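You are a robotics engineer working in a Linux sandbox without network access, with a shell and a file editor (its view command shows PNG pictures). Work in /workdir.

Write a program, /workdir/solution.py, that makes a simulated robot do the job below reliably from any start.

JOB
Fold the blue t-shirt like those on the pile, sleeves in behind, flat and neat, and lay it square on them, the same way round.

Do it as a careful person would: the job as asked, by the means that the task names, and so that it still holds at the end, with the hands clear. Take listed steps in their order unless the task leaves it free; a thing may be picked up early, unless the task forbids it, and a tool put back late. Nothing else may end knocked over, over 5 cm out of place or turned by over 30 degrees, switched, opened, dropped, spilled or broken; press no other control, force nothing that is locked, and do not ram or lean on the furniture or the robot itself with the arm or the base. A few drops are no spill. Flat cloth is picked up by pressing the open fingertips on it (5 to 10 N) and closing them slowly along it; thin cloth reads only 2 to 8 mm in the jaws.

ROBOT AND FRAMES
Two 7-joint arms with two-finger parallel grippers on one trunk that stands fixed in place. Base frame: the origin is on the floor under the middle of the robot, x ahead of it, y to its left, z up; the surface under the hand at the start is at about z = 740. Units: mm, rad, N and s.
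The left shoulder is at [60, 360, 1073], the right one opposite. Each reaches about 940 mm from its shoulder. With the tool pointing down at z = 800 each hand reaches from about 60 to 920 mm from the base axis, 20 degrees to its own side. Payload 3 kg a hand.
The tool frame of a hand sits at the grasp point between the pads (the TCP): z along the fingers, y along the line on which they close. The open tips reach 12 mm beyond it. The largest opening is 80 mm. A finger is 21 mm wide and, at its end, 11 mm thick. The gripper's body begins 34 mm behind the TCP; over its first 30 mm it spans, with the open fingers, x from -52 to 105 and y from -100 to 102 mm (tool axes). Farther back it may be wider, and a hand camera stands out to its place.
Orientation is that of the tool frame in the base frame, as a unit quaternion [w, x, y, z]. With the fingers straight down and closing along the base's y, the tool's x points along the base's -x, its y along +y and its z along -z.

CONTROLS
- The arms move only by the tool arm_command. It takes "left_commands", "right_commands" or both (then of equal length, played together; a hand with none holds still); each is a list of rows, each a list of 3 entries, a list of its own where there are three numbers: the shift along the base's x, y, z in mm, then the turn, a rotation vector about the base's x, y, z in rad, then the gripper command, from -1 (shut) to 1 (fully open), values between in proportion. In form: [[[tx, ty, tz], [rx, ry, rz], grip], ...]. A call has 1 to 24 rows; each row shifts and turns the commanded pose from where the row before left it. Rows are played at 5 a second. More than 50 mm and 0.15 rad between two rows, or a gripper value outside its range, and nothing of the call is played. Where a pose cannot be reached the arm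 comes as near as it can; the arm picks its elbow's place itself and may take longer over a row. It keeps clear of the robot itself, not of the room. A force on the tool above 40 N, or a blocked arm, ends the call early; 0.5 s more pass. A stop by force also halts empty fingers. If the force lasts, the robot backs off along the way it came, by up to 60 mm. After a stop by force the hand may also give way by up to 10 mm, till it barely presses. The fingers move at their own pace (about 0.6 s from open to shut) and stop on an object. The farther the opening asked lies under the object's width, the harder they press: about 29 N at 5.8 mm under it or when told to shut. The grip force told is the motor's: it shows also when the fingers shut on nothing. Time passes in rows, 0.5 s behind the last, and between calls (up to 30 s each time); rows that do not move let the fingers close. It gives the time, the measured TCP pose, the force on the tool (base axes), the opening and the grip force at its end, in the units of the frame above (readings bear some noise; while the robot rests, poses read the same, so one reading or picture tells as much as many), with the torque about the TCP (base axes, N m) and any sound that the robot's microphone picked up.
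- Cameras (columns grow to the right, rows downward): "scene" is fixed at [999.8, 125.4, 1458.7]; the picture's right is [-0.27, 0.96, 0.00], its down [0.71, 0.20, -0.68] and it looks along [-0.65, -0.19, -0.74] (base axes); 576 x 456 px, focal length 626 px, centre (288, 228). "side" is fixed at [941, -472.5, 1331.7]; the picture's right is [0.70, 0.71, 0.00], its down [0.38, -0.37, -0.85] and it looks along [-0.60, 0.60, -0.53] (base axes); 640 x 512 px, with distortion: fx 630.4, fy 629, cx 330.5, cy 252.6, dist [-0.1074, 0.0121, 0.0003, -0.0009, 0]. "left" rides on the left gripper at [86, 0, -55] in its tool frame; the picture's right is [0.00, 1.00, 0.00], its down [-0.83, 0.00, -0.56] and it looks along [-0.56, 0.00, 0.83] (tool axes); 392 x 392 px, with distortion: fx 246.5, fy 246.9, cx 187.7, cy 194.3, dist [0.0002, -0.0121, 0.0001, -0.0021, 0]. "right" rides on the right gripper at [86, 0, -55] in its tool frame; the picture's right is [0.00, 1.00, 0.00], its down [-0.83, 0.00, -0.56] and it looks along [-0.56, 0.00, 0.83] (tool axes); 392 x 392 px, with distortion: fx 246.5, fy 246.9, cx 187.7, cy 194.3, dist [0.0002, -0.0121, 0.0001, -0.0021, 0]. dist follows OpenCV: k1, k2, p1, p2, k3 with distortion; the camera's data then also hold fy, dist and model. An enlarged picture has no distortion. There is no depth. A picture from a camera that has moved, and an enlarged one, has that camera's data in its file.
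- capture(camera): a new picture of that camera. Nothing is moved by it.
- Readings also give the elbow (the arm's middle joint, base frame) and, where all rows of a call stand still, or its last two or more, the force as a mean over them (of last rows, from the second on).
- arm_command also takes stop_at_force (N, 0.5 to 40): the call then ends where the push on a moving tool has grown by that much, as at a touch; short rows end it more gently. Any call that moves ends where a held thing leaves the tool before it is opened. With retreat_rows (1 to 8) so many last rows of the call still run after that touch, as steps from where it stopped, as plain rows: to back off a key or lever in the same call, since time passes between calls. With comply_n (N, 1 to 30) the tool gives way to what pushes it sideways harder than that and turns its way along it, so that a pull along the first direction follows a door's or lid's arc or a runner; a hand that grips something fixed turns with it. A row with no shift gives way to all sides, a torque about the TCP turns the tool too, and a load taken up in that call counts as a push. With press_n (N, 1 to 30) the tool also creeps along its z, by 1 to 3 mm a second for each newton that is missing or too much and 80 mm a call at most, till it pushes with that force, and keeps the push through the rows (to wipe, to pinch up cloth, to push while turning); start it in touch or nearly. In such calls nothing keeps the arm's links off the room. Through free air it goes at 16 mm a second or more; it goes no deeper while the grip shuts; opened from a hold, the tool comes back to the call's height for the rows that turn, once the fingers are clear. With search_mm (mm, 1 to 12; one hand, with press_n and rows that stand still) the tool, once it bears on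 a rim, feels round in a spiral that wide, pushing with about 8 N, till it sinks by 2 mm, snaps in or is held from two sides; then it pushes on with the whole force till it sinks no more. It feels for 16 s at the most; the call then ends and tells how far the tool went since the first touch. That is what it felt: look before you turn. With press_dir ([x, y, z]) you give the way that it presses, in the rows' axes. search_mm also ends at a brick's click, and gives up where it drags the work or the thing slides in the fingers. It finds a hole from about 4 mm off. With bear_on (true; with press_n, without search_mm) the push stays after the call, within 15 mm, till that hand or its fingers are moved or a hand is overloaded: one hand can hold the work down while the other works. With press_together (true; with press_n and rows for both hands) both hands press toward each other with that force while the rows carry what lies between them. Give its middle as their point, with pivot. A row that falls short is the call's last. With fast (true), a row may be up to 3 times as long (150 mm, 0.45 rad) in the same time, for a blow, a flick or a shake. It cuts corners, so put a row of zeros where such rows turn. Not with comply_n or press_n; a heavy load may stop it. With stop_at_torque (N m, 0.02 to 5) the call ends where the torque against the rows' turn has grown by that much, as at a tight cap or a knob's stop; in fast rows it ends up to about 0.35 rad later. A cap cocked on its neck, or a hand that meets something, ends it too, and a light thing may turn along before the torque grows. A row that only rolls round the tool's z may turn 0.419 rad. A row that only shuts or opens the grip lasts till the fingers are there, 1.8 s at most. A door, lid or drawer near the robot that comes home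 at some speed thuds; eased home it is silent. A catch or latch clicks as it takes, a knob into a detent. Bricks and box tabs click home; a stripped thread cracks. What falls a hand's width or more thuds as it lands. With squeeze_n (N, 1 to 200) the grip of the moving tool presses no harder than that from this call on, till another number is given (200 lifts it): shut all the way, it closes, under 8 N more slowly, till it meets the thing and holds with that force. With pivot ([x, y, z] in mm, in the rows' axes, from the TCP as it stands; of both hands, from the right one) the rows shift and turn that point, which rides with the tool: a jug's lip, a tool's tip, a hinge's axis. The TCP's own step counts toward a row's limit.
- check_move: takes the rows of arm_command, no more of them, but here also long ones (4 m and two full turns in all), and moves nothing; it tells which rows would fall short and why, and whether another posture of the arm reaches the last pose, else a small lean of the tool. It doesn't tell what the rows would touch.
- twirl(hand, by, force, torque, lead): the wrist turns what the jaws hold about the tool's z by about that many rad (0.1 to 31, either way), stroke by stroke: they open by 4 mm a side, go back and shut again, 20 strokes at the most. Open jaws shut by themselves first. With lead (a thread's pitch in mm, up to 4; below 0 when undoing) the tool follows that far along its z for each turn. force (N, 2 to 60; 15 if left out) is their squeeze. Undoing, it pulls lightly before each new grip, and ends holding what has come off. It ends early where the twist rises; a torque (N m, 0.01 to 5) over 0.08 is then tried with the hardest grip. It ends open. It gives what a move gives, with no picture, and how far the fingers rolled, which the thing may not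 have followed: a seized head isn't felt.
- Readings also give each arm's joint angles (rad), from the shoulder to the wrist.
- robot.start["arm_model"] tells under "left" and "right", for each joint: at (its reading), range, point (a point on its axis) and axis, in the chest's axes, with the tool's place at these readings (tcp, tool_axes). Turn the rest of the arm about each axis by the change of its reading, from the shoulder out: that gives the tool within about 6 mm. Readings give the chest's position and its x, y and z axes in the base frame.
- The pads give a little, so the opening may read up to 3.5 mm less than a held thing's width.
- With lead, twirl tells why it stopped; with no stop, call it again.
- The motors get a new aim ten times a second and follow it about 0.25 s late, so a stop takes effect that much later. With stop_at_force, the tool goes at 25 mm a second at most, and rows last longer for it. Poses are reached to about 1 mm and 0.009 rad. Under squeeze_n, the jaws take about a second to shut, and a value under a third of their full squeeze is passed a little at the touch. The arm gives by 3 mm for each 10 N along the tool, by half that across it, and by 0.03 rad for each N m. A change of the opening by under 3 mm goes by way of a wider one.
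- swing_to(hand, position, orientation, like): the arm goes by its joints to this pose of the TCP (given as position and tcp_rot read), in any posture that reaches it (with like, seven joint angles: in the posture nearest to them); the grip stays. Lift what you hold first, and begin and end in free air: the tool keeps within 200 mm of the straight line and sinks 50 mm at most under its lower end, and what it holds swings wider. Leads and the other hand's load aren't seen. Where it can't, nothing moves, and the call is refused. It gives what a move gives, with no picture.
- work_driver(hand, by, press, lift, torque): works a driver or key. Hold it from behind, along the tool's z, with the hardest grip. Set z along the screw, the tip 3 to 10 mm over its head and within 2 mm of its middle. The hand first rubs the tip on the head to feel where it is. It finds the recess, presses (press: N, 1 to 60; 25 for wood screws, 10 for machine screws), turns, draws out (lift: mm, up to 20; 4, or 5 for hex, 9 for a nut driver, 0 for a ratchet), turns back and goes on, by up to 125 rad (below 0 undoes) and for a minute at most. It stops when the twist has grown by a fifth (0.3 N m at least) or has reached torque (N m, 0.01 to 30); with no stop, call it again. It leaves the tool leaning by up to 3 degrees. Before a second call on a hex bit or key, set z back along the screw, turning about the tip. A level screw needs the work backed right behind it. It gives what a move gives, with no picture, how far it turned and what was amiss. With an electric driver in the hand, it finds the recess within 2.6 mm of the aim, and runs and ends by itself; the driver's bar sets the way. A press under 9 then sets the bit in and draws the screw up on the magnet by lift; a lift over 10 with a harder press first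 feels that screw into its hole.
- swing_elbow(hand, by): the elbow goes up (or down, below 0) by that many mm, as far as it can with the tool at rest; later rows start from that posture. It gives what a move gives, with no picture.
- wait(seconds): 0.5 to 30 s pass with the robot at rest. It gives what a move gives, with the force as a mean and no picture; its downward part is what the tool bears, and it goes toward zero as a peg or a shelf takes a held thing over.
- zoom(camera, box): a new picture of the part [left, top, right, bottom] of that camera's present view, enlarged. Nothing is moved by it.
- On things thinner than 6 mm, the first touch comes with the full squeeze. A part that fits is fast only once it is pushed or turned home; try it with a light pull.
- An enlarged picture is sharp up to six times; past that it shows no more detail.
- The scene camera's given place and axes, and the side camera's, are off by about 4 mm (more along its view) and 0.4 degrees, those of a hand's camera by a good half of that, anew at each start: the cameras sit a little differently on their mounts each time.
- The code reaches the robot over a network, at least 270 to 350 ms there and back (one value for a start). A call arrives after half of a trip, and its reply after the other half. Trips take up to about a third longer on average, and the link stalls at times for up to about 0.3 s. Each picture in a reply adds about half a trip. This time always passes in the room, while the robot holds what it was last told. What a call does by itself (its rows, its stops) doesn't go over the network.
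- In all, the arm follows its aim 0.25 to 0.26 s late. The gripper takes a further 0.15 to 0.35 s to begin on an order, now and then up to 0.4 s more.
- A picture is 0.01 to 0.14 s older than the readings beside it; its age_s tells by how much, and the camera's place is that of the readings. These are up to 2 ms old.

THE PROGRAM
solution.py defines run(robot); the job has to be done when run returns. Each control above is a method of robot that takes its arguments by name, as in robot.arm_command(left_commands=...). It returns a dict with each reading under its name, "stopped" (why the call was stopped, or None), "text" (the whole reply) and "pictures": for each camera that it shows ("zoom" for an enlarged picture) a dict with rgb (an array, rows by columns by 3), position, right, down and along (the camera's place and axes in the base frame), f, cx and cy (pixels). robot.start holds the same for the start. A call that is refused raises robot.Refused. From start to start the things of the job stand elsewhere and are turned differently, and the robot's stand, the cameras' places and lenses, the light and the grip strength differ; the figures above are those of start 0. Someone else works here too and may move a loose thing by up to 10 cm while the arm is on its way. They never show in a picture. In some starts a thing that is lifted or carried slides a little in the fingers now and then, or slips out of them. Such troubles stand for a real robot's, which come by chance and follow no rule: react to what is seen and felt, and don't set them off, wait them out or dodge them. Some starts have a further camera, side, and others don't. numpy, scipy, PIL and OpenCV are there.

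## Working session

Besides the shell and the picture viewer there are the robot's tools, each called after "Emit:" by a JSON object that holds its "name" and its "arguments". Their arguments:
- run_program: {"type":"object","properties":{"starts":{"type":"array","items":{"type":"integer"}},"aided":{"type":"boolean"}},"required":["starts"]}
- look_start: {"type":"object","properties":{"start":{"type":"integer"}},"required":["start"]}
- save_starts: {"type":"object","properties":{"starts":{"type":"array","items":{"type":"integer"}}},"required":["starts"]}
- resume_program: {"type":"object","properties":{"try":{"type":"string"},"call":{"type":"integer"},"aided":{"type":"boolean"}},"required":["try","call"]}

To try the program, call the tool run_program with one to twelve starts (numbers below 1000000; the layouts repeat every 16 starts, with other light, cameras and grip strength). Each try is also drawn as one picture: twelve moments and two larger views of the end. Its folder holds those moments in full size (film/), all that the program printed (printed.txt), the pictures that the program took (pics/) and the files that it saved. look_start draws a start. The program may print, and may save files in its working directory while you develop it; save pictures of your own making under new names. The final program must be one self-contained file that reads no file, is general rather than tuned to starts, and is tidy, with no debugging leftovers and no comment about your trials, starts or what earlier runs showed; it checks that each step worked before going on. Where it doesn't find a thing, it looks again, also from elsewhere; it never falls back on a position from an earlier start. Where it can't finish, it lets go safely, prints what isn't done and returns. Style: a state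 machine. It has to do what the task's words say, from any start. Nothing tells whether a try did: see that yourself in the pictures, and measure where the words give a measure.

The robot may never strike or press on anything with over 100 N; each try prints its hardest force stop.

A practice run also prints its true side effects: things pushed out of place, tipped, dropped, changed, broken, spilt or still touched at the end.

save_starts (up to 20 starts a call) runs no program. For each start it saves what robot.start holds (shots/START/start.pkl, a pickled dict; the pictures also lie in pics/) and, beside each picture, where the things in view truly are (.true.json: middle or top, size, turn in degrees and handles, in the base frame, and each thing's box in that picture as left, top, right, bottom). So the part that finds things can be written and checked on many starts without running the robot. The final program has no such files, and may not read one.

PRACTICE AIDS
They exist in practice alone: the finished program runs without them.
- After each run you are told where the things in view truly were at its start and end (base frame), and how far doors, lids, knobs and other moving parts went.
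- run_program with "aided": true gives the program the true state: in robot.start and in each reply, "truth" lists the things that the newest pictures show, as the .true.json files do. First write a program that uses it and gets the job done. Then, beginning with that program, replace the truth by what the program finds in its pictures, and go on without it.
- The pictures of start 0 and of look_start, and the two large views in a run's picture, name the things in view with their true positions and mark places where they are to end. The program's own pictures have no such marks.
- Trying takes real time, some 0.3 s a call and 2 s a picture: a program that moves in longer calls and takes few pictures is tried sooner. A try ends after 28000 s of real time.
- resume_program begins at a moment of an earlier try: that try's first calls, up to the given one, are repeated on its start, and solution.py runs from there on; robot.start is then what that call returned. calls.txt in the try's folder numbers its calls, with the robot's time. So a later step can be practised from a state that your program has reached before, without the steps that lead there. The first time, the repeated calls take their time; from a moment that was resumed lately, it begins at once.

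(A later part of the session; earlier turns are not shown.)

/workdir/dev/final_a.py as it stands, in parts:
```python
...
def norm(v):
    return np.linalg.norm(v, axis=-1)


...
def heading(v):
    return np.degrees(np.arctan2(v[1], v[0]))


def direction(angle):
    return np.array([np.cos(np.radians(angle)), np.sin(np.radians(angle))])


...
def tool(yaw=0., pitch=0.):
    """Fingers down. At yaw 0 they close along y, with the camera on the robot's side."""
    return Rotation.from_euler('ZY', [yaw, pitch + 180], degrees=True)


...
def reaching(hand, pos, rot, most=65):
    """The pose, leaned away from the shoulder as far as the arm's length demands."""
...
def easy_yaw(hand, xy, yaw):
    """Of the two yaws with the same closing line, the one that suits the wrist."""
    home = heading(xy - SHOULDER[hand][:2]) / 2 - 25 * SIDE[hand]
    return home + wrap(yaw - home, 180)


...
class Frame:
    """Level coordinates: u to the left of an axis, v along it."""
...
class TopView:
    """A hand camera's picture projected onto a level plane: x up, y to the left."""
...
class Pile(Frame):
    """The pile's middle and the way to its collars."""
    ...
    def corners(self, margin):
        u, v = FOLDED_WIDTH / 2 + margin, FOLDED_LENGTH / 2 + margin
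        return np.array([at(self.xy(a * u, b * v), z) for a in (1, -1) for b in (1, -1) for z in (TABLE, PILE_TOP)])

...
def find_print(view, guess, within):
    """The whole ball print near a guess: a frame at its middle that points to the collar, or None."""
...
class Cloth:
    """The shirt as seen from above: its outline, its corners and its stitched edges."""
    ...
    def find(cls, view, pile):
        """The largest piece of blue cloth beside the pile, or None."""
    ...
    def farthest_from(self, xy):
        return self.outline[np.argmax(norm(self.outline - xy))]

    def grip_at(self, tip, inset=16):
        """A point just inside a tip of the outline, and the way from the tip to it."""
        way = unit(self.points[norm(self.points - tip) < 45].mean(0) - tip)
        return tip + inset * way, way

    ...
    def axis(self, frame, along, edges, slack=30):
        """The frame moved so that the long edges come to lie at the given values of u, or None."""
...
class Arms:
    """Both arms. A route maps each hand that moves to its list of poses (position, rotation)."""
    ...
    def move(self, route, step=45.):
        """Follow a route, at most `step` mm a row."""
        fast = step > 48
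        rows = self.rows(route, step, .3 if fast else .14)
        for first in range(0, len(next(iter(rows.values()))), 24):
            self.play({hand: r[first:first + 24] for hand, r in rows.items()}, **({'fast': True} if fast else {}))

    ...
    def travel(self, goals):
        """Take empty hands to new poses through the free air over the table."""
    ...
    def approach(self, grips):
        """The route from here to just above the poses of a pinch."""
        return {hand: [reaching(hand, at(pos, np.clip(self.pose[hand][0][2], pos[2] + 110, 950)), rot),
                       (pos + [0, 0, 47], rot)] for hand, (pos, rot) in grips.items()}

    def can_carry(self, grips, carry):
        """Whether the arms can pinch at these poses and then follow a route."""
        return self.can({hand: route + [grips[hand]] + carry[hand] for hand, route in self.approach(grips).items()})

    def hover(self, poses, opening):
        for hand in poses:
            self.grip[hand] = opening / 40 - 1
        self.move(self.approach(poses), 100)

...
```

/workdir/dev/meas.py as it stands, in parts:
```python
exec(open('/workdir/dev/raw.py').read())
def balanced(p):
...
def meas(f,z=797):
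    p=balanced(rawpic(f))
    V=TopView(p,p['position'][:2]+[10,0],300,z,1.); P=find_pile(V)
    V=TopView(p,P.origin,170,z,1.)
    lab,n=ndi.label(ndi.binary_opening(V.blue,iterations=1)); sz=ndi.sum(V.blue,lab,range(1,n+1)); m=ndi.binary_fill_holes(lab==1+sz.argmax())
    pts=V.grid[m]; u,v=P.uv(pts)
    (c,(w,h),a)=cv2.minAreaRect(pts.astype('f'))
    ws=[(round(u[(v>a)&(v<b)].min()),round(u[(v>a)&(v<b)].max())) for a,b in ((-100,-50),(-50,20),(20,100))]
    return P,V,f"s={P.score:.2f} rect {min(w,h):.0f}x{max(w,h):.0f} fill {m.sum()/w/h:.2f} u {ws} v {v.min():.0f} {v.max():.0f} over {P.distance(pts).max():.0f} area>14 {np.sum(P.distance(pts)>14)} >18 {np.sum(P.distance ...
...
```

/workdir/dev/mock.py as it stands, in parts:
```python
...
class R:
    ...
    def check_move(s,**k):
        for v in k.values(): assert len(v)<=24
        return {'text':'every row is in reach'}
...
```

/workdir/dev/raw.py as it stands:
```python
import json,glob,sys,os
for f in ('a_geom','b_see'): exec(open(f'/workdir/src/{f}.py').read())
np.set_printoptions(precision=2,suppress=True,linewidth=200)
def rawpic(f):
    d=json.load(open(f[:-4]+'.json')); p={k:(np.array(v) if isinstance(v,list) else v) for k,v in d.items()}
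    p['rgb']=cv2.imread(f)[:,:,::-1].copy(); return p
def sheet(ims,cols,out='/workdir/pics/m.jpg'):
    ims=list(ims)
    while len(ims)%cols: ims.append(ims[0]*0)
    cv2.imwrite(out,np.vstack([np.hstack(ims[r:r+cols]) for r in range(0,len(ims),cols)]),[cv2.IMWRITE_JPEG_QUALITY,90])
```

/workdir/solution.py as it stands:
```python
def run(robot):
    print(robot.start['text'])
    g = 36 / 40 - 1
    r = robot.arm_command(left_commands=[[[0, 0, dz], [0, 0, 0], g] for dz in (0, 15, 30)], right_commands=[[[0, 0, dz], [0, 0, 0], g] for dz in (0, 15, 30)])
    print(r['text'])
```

```bash
cd /workdir; python3 - <<'E'
exec(open('/workdir/dev/raw.py').read())
pile=Pile([533,-312],direction(-10))
for n in (136,149,163,174,186,198,233,246):
    p=rawpic(f'runs/028_start54/pics/{n}_zoom.png'); c=p['position']+p['along']*(746-p['position'][2])/p['along'][2]
    V=TopView(p,c,500,746,2.); C=Cloth.find(V,pile); print(n,C.middle,C.points.min(0),C.points.max(0))
E
grep -h -B1 -A9 "^HANG" runs/02[34]*/log.txt | grep -v "^INSP\|^CHOOSE\|^--" | grep "HANG\| r:" | cut -c1-200 | grep -v "n=[0-9]*  l:" | head -70
```

```text
136 [409.82 219.5 ] [321.27  60.14] [499.27 380.14]
149 [555.68 107.53] [460.89  11.06] [670.89 223.06]
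163 [400.35 208.33] [309.3   26.81] [481.3  396.81]
174 [577.91  97.81] [494.02  16.67] [654.02 190.67]
186 [442.41 234.78] [359.33  99.8 ] [527.33 381.8 ]
198 [440.47 109.31] [ 321.28 -164.23] [543.28 319.77]
233 [467.45 177.75] [385.73  -1.89] [551.73 414.11]
246 [579.61 102.28] [469.34  22.53] [707.34 196.53]
HANG t=10
   [13.6 r1] n=2  r:[ 523 -524 1029] e=[ 2.8 -4.  -1.1] w=80.1 F=[0.6, 0.4, 0.2] q=[-0.1 -0.1 -0.2  2.3 -0.   0.9 -0.3]
HANG t=34
   [41.7 r2] n=9  r:[582  29 800] e=[-1.3 -2.  -0.5] w=45.1 F=[0.1, -0.9, 0.2] q=[ 0.5  0.7  0.2  1.8 -0.2  0.7 -1.3]
   [43.4 r10] n=4  r:[583  30 755] e=[-0.5 -0.2  1.3] w=45.0 F=[0.0, -1.1, 3.0] q=[ 0.5  0.8  0.2  1.8 -0.2  0.6 -1.3]
   [45.8 r28] n=3  r:[583  30 761] e=[-1.2 -0.3 -0.1] w=4.4 F=[0.8, -0.3, 0.1] q=[ 0.5  0.8  0.2  1.8 -0.2  0.6 -1.3]
   [48.1 r39] n=7  r:[ 484  268 1289] e=[ 0.9  0.7 -1.4] w=3.7 F=[-0.5, -0.5, 0.1] q=[ 0.8  0.5  0.4  1.  -0.2  1.3 -1. ]
   [51.8 r45] n=14  r:[ 481 -202  765] e=[-2.3  0.6 -3.1] w=3.7 F=[0.3, 0.2, 1.5] q=[ 0.3  0.4  0.1  2.5 -0.1  0.2 -1.6]
   [53.6 r17] n=3  r:[ 480 -204  812] e=[-2.4 -1.8 -0.9] w=35.7 F=[1.4, 0.2, -0.6] q=[ 0.2  0.3  0.1  2.6 -0.1  0.3 -1.6]
HANG t=11
   [13.8 r1] n=2  r:[ 518 -521 1031] e=[-2.2 -1.4  1.4] w=79.7 F=[-0.3, -1.2, -0.2] q=[-0.  -0.1 -0.3  2.3 -0.1  0.9 -0.3]
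HANG t=31
   [37.2 r3] n=9  r:[576  51 802] e=[0.2 2.  2. ] w=45.1 F=[0.0, -0.8, -0.6] q=[ 0.5  0.7  0.1  1.8 -0.2  0.7 -1.1]
   [39.0 r9] n=4  r:[575  49 754] e=[-0.7  0.   1.2] w=45.1 F=[0.1, 0.3, 1.3] q=[ 0.5  0.8  0.1  1.7 -0.2  0.6 -1.1]
   [41.1 r21] n=3  r:[574  49 762] e=[-1.1 -0.2  1.2] w=3.3 F=[-0.4, -0.3, -0.1] q=[ 0.5  0.8  0.1  1.7 -0.2  0.6 -1.1]
   [44.0 r48] n=7  r:[ 450  327 1292] e=[0.3 0.5 1.6] w=3.3 F=[-0.7, -0.8, -0.2] q=[ 0.9  0.5  0.3  0.9 -0.2  1.1 -0.8]
   [47.7 r52] n=14  r:[ 448 -143  767] e=[-1.5  0.  -0.6] w=3.3 F=[-0.7, 0.0, 0.0] q=[ 0.4  0.4  0.1  2.5 -0.1  0.2 -1.3]
   [49.9 r21] n=3  r:[ 450 -143  813] e=[-0.2 -0.3  0. ] w=36.3 F=[0.0, 0.4, -0.5] q=[ 0.4  0.3  0.1  2.6 -0.1  0.3 -1.3]
HANG t=10
   [11.9 r1] n=2  r:[ 521 -520 1034] e=[0.8 0.  4.3] w=80.0 F=[-0.5, 0.7, -0.3] q=[-0.  -0.1 -0.3  2.3 -0.1  1.  -0.3]
HANG t=233
   [237.8 r1] n=3  r:[ 734 -296  876] e=[-0.1  0.2  4.6] w=44.9 F=[-0.8, 0.8, 1.3] q=[ 0.1  0.6  0.   1.7 -0.   0.8 -0.2]
   [242.0 r39] n=6 stopped in row 5 (right hand): the force on the tool changed by as much as was asked; the  r:[ 735 -296  800] e=[0. 0. 0.] w=44.9 F=[0.5, -0.6, 2.0] q=[ 0.1  0.8  0.   1.7 -0.   0.7
   [244.1 r30] n=6  r:[ 736 -296  798] e=[ 0.3  0.2 -1.8] w=44.9 F=[0.1, -0.6, 7.0] q=[ 0.1  0.8  0.   1.7 -0.   0.7 -0.2]
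   [250.4 r80] n=3  r:[ 735 -296  802] e=[-0.4  0.2 -4. ] w=8.0 F=[0.3, -0.3, 0.7] q=[ 0.1  0.8  0.   1.7 -0.   0.7 -0.2]
   [252.8 r29] n=4  r:[ 732 -294 1032] e=[-3.7  2.  -7.8] w=7.8 F=[-0.1, 0.2, -0.6] q=[ 0.1  0.4  0.   1.6 -0.   1.1 -0.2]
   [254.4 r16] n=4  r:[ 533 -138 1284] e=[-0.9  3.6 -6.5] w=7.6 F=[0.1, -0.3, -0.9] q=[ 0.2 -0.1  0.2  1.6  0.   1.6  0.1]
   [258.2 r31] n=14  r:[535 329 765] e=[ 0.8  1.  -3.1] w=6.8 F=[0.2, -1.7, 5.3] q=[ 0.8  1.3  0.2  0.9 -0.3  0.6  0.7]
   [261.8 r22] n=3  r:[533 330 812] e=[-1.4  1.5 -1.5] w=35.5 F=[0.7, 0.8, 0.7] q=[ 0.8  1.2  0.2  1.  -0.3  0.6  0.8]
HANG t=288
   [290.8 r2] n=2  r:[ 518 -521 1026] e=[-2.4 -0.9 -3.6] w=80.1 F=[0.9, -0.1, 0.3] q=[-0.2 -0.1 -0.2  2.3 -0.   0.9 -0.3]
HANG t=308
   [315.5 r3] n=9  r:[600  70 794] e=[-2.4  1.2 -6.7] w=45.0 F=[0.1, 0.1, -0.2] q=[ 0.4  0.8  0.3  1.6 -0.3  0.8 -1.3]
   [317.1 r10] n=4  r:[601  70 756] e=[-1.1  1.1  2.4] w=45.1 F=[-1.8, -0.6, 11.1] q=[ 0.4  0.9  0.3  1.6 -0.3  0.7 -1.3]
   [324.7 r52] n=3  r:[600  71 759] e=[-1.9  1.8 -3.3] w=5.2 F=[0.4, 0.4, 0.9] q=[ 0.4  0.9  0.3  1.6 -0.3  0.7 -1.2]
   [326.9 r22] n=7  r:[ 529  246 1290] e=[-5.5 -6.8 -0.3] w=5.1 F=[-0.1, 1.0, -2.2] q=[ 0.6  0.5  0.4  1.1 -0.2  1.1 -1.1]
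   [330.6 r31] n=14  r:[ 533 -211  765] e=[-1.6  5.6 -2.7] w=5.0 F=[0.6, -0.8, 0.4] q=[ 0.1  0.5  0.2  2.4 -0.2  0.3 -1.6]
   [332.8 r14] n=3  r:[ 532 -214  811] e=[-2.3  2.2 -1.7] w=35.5 F=[0.3, -0.5, -1.1] q=[ 0.1  0.4  0.2  2.4 -0.2  0.4 -1.7]
HANG t=348
   [350.8 r1] n=2  r:[ 521 -518 1030] e=[0.7 1.9 0.4] w=79.7 F=[-0.2, -0.6, 0.8] q=[-0.2 -0.1 -0.1  2.3 -0.   0.9 -0.3]
HANG t=12
   [15.4 r2] n=6  r:[ 516 -525 1029] e=[-3.5 -4.6 -0.9] w=80.0 F=[0.1, 0.4, 0.4] q=[-0.3 -0.1 -0.1  2.3 -0.   0.9 -0.3]
HANG t=12
   [15.7 r2] n=5  r:[ 517 -517 1032] e=[-3.1  2.7  1.5] w=79.6 F=[0.2, 0.6, 0.3] q=[-0.3 -0.1 -0.1  2.3 -0.   0.9 -0.3]
HANG t=10
   [13.5 r1] n=6  r:[ 511 -523 1027] e=[-9.4 -2.7 -3.2] w=80.1 F=[-0.2, -0.3, -0.4] q=[-0.2 -0.2 -0.2  2.4 -0.   0.9 -0.3]
HANG t=84
   [87.5 r1] n=2  r:[ 516 -519 1031] e=[-3.8  0.7  0.7] w=79.9 F=[-0.5, 0.4, 0.6] q=[-0.5 -0.1  0.2  2.3  0.   0.9 -0.4]
HANG t=12
   [14.1 r1] n=2  r:[ 520 -521 1032] e=[ 0.  -1.2  2. ] w=80.2 F=[0.1, -0.3, 1.0] q=[-0.1 -0.1 -0.2  2.3 -0.   0.9 -0.3]
HANG t=11
   [13.9 r1] n=2  r:[ 518 -520 1030] e=[-1.8  0.2  0.3] w=79.9 F=[0.4, 0.7, 0.4] q=[-0.1 -0.1 -0.2  2.3 -0.   0.9 -0.3]
HANG t=35
   [41.4 r2] n=7  r:[482 -76 803] e=[ 0.9 -2.6  2.5] w=45.1 F=[0.0, -0.3, 0.7] q=[ 0.4  0.4  0.2  2.4 -0.2  0.4 -0.8]
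   [43.0 r11] n=4  r:[482 -74 755] e=[ 0.7 -0.6  1.6] w=45.1 F=[0.5, -0.4, 4.0] q=[ 0.4  0.5  0.1  2.3 -0.2  0.3 -0.7]
   [49.8 r82] n=3  r:[481 -74 762] e=[ 0.1 -0.3  0.2] w=4.5 F=[0.3, -0.2, -0.6] q=[ 0.4  0.5  0.1  2.3 -0.2  0.3 -0.7]
   [52.2 r32] n=7  r:[ 456  227 1289] e=[ 6.3  1.1 -1. ] w=4.5 F=[0.0, 0.2, 0.1] q=[ 0.7  0.5  0.4  0.9 -0.2  1.5 -0.4]
   [56.6 r52] n=14  r:[ 450 -242  767] e=[ 0.2  1.8 -1.2] w=4.5 F=[0.8, 0.1, -0.1] q=[ 0.2  0.3  0.   2.7 -0.1  0.1 -1.1]
   [59.2 r18] n=3  r:[ 450 -243  814] e=[-0.2  0.9  0.6] w=36.2 F=[0.1, 0.2, -0.1] q=[ 0.2  0.2  0.1  2.7 -0.1  0.3 -1.1]
HANG t=10
   [14.7 r2] n=6  r:[ 516 -518 1031] e=[-3.6  2.5  1.2] w=80.0 F=[0.0, -0.4, -0.8] q=[-0.2 -0.1 -0.1  2.3 -0.   0.9 -0.3]
HANG t=35
   [42.0 r3] n=7  r:[490 -60 800] e=[-0.2  3.4 -0.6] w=45.0 F=[0.2, 0.0, 0.7] q=[ 0.3  0.4  0.2  2.3 -0.3  0.4 -0.5]
   [43.7 r13] n=4  r:[489 -63 754] e=[-0.8  0.5  0.2] w=45.0 F=[0.4, -0.3, 0.1] q=[ 0.4  0.6  0.2  2.3 -0.3  0.3 -0.5]
   [50.6 r83] n=3  r:[489 -63 761] e=[-1.1  0.6 -0.3] w=6.3 F=[0.4, 0.3, -0.3] q=[ 0.4  0.5  0.2  2.3 -0.3  0.4 -0.5]
   [52.9 r37] n=7  r:[ 486  200 1284] e=[-1.9  0.5 -5.5] w=5.9 F=[1.1, -0.1, -1.5] q=[ 0.6  0.5  0.5  1.  -0.2  1.5 -0.3]
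   [56.6 r51] n=14  r:[ 489 -268  765] e=[ 1.   1.8 -2.9] w=5.8 F=[-0.5, 0.1, 0.8] q=[ 0.1  0.4  0.1  2.6 -0.2  0.2 -1. ]
   [58.4 r21] n=3  r:[ 488 -270  811] e=[-0.6  0.  -2.1] w=35.9 F=[-0.1, -0.2, -0.3] q=[-0.   0.2  0.2  2.6 -0.1  0.3 -1. ]
HANG t=84
   [87.1 r2] n=2  r:[ 516 -522 1030] e=[-3.8 -1.9  0.4] w=80.1 F=[0.0, 0.0, 0.3] q=[-0.3 -0.1 -0.   2.3  0.   0.9 -0.3]
```

```bash
cd /workdir; cat dev/k6.py | head -40; python3 - <<'E'
exec(open('/workdir/dev/raw.py').read())
pile=Pile([533,-312],direction(-10))
print(pile.corners(0)[:,1].max())
for n,end in ((136,370),(163,370),(186,370),(382,370)):
    p=rawpic(f'runs/028_start54/pics/{n}_zoom.png'); c=p['position']+p['along']*(746-p['position'][2])/p['along'][2]
    V=TopView(p,c,300,746,1.); C=Cloth.find(V,pile); tip=C.farthest_from(np.array([450,end])); g,w=C.grip_at(tip,18)
    print(n,g,heading(w),easy_yaw('right',g,heading(w)),norm(tip-C.farthest_from(tip)))
E
```

```text
def run(robot):
    arms = Arms(robot); out = open('log.txt', 'w')
    piles = [Pile([x, y], direction(a)) for x, y, a in ((439, -404, -5), (552, -388, 24), (524, -310, -11), (397, -427, -7))]
    for x in (500, 530, 560, 590):
        for y, a in ((-20, -5), (40, 5), (100, 8), (140, 8)):
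            frame = Frame([x, y], direction(a))
            res = []
            arms.travel({'right': PARK['right'], 'left': viewpoint('left', np.array([x - 60., y]), 560)})
            arms.swing('left', *on_crease(frame, CREASE, TABLE + 125)['left'])
            for far in (90, 140, 190):
                r = ''
                for pile in piles:
                    lifted, above = frame.xy(0, CREASE + far), pile.xy(0, LAYING[0][0])
                    stations = [(frame, CREASE + far / 3, PINCH + 110), (frame, CREASE + far, PINCH + 235)]
                    stations += [(Frame(lifted + f * (above - lifted), frame.up + f * (pile.up - frame.up)), 0, PILE_TOP + LAYING[0][1]) for f in (1 / 3, 2 / 3)]
                    stations += [(pile, v, PILE_TOP + height) for v, height in LAYING]
                    r += '+' if arms.can_carry(on_crease(frame, CREASE, PINCH + 2), route_through([on_crease(*s) for s in stations])) else '-'
                res += [r]
            print(x, y, np.round(arms.reading['left_joint angles'][:3], 2), *res, file=out, flush=True)
    arms.travel(PARK)
-206.32244238607439
136 [428.21  77.81] 101.83345394928584 101.83345394928584 322.257138274114
163 [354.29  51.07] 42.14304453477496 42.14304453477496 370.1456019151118
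186 [414.26 117.81] 78.3741905727751 78.3741905727751 283.1684546300391
382 [ 426.06 -136.03] 67.04566991495568 67.04566991495568 484.4369863903276
```

```bash
cd /workdir; cat > dev/k7.py <<'E'


def hang_route(arms, hand, side, grip, rot, x, y):
    start, end = y - 200 * side, y + 270 * side
    top = np.array([x, start, TABLE + 550])
    path = [(at(grip, TABLE + 120) + top) / 2, top, (x, start + 30 * side, TABLE + 480), (x, start + 190 * side, TABLE + 340),
            (x, end - 50 * side, TABLE + 60), (x, end, TABLE + 80)]
    return [reaching(hand, p, rot) for p in path]


def run(robot):
    arms = Arms(robot); out = open('log.txt', 'w'); np.set_printoptions(precision=1, suppress=True, linewidth=200)
    for hand, grip, yaw in (('right', (428, 78), 102), ('right', (354, 51), 42), ('right', (414, 118), 78), ('left', (428, 78), 102), ('left', (354, 51), 42), ('left', (414, 118), 78), ('left', (426, -136), 67)):
        arms.travel(PARK); grip = np.array(grip, float)
        rot = tool(easy_yaw(hand, grip, yaw)); g = {hand: reaching(hand, at(grip, PINCH + 60), rot, 20)}
        route = hang_route(arms, hand, -1, grip, rot, 450, 124)
        rows = arms.rows({hand: arms.approach(g)[hand] + [g[hand]] + route}, 2000, 3)
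        print(hand, grip, yaw, robot.check_move(**{hand + '_commands': rows[hand]})['text'][:400], file=out, flush=True)
        try:
            arms.hover(g, 45); arms.move({hand: [g[hand]]}); print('   q', np.array(arms.reading[hand + '_joint angles']), file=out)
            arms.move({hand: route[:2]}, 90); print('   q', np.array(arms.reading[hand + '_joint angles']), file=out)
            arms.move({hand: route[2:]}, 60); print('   q', np.array(arms.reading[hand + '_joint angles']), file=out, flush=True)
        except Trouble as t:
            print('   TROUBLE', t, np.array(arms.reading[hand + '_joint angles']), [(k, v) for k, v in arms.reading.items() if 'reach' in k], file=out, flush=True)
    for hand in HANDS:
        arms.travel(PARK)
        for side in (1, -1):
            for x, y in ((450, -20), (450, 130), (450, 200), (585, 20), (585, 150)):
                grip = np.array([x - 20., y - 70 * (side < 0) - 150 * (hand == 'right')]); r = ''
                for d in range(-88, 89, 22):
                    rot = tool(easy_yaw(hand, grip, 0) * 0 + heading(grip - SHOULDER[hand][:2]) / 2 - 25 * SIDE[hand] + d)
                    r += '+' if arms.can_carry({hand: reaching(hand, at(grip, PINCH), rot, 20)}, {hand: hang_route(arms, hand, side, grip, rot, x, y)}) else '-'
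                print(hand, side, x, y, grip, r, file=out, flush=True)
E
cat src/*.py dev/k7.py > solution.py
```

```text
(no output)
```

Emit:
{"name": "run_program", "arguments": {"starts": [6], "aided": true}}

```text
start 6: the program ran to its end; ended at 159 s after 222 calls; force stops 0; side effects: none; picture: runs/031_start6/film.png
truly, at the start (base frame, mm): blue t-shirt middle [545.0, -1.0, 762.0]; folded blue t-shirt middle [531.0, -309.0, 771.0], turned -100.0 degrees; folded blue t-shirt middle [540.0, -311.0, 750.0], turned -103.0 degrees
truly, at the end (base frame, mm): blue t-shirt middle [545.0, -1.0, 762.0]; folded blue t-shirt middle [531.0, -309.0, 771.0], turned -100.0 degrees; folded blue t-shirt middle [540.0, -311.0, 750.0], turned -103.0 degrees
```

```bash
cd /workdir; cat $(ls -d runs/*_start6 | tail -1)/log.txt | cut -c1-420; cp dev/final_a.py solution.py
```

```text
right [428.  78.] 102 every row is in reach
   q [ 0.6  0.5  0.3  2.1 -0.3  0.5 -0.7]
   q [ 0.8  0.6  0.4  1.  -0.3  1.1 -0.6]
   q [ 0.3  0.2  0.2  2.6 -0.1  0.3 -1.2]
right [354.  51.] 42 right hand would fall short: row 5, 6 (row 5: the arm would meet the other arm; short by 86.0 mm and 0.175 rad; another posture of the arm reaches the last pose)
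   q [ 0.5  0.4  0.4  2.4 -0.4  0.4  0.5]
   TROUBLE a pose was out of reach [ 0.6  0.4  0.6  1.3 -0.3  1.1  0.4] [('right hand out of reach, approached as far as the arm can', 'row 7 (row 7: the arm would meet the other arm; short by 75.0 mm and 0.157 rad)')]
right [414. 118.] 78 right hand would fall short: row 5 (row 5: the arm would meet the other arm; short by 23.0 mm and 0.052 rad; another posture of the arm reaches the last pose)
   q [ 0.6  0.6  0.4  2.  -0.3  0.6 -0.2]
   TROUBLE a pose was out of reach [ 0.8  0.6  0.5  1.  -0.3  1.1 -0.2] [('right hand out of reach, approached as far as the arm can', 'row 7 (row 7: the arm would meet the other arm; short by 19.0 mm and 0.052 rad)')]
left [428.  78.] 102 every row is in reach
   q [ 0.4  0.3  0.2  2.5 -0.1  0.3 -0.6]
   q [ 0.2 -0.5 -0.1  2.  -0.   1.6 -1.2]
   q [ 0.7  0.6  0.2  1.9 -0.2  0.7 -0.3]
left [354.  51.] 42 every row is in reach
   q [ 0.7  0.2  0.1  2.6 -0.1  0.3 -1.6]
   q [ 0.5 -0.5 -0.3  2.  -0.1  1.6 -2.2]
   q [ 0.9  0.6  0.   1.9 -0.   0.7 -1.5]
left [414. 118.] 78 every row is in reach
   q [ 0.8  0.2 -0.2  2.6  0.1  0.3 -1.3]
   q [ 0.7 -0.6 -0.4  2.  -0.2  1.7 -1.5]
   q [ 1.   0.6 -0.1  1.8  0.1  0.7 -0.9]
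left [ 426. -136.] 67 every row is in reach
   q [ 1.1  0.6 -0.1  2.   0.1  0.6 -1.1]
   q [ 0.8 -0.6 -0.5  2.  -0.2  1.7 -1.6]
   q [ 1.1  0.6 -0.2  1.9  0.2  0.7 -1.2]
left 1 450 -20 [430. -20.] +++++++++
left 1 450 130 [430. 130.] +++++++++
left 1 450 200 [430. 200.] +++++++++
left 1 585 20 [565.  20.] +++++++++
left 1 585 150 [565. 150.] +++++++++
left -1 450 -20 [430. -90.] +++++++++
left -1 450 130 [430.  60.] +++++++++
left -1 450 200 [430. 130.] +++++++++
left -1 585 20 [565. -50.] +++++++++
left -1 585 150 [565.  80.] +++++++++
right 1 450 -20 [ 430. -170.] +++++++++
right 1 450 130 [430. -20.] +++++++++
right 1 450 200 [430.  50.] ---------
right 1 585 20 [ 565. -130.] +++++++++
right 1 585 150 [565.   0.] ---------
right -1 450 -20 [ 430. -240.] +++++++++
right -1 450 130 [430. -90.] ------++-
right -1 450 200 [430. -20.] ---------
right -1 585 20 [ 565. -200.] +++++++++
right -1 585 150 [565. -70.] --+-----+
```

```bash
cd /workdir; python3 - <<'E'
exec(open('/workdir/dev/raw.py').read())
ims=[]
for k,n in ((48,73),(52,79),(53,117),(54,426),(56,92),(57,76),(58,75),(51,90)):
    p=rawpic(f'runs/028_start{k}/pics/{n:03d}_zoom.png'); c=p['position']+p['along']*(746-p['position'][2])/p['along'][2]
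    V=TopView(p,c,330,746,1.); C=Cloth.find(V,Pile([0,-900],[1,0])); b=find_print(V,Frame(C.middle+[50,0],[1,0]),130); F=C.axis(b,(-200,-60),[155,-155])
    for s in (1,-1):
        W=TopView(p,F.xy(175*s,50),100,746,.5); im=W.rgb[:,:,::-1].copy()
        for u,v in ((240,52),(194,-8),(155,-10)): cv2.circle(im,tuple(int(a) for a in W.px(F.xy(u*s,v))),3,(0,0,255),-1)
        u,v=F.uv(C.points); cv2.putText(im,f'{k} {s} {np.max(u*s):.0f} {np.sum(u*s>160)}',(5,20),0,.7,(0,0,255),2); ims.append(im)
sheet(ims,4)
E
```

```text
(no output)
```

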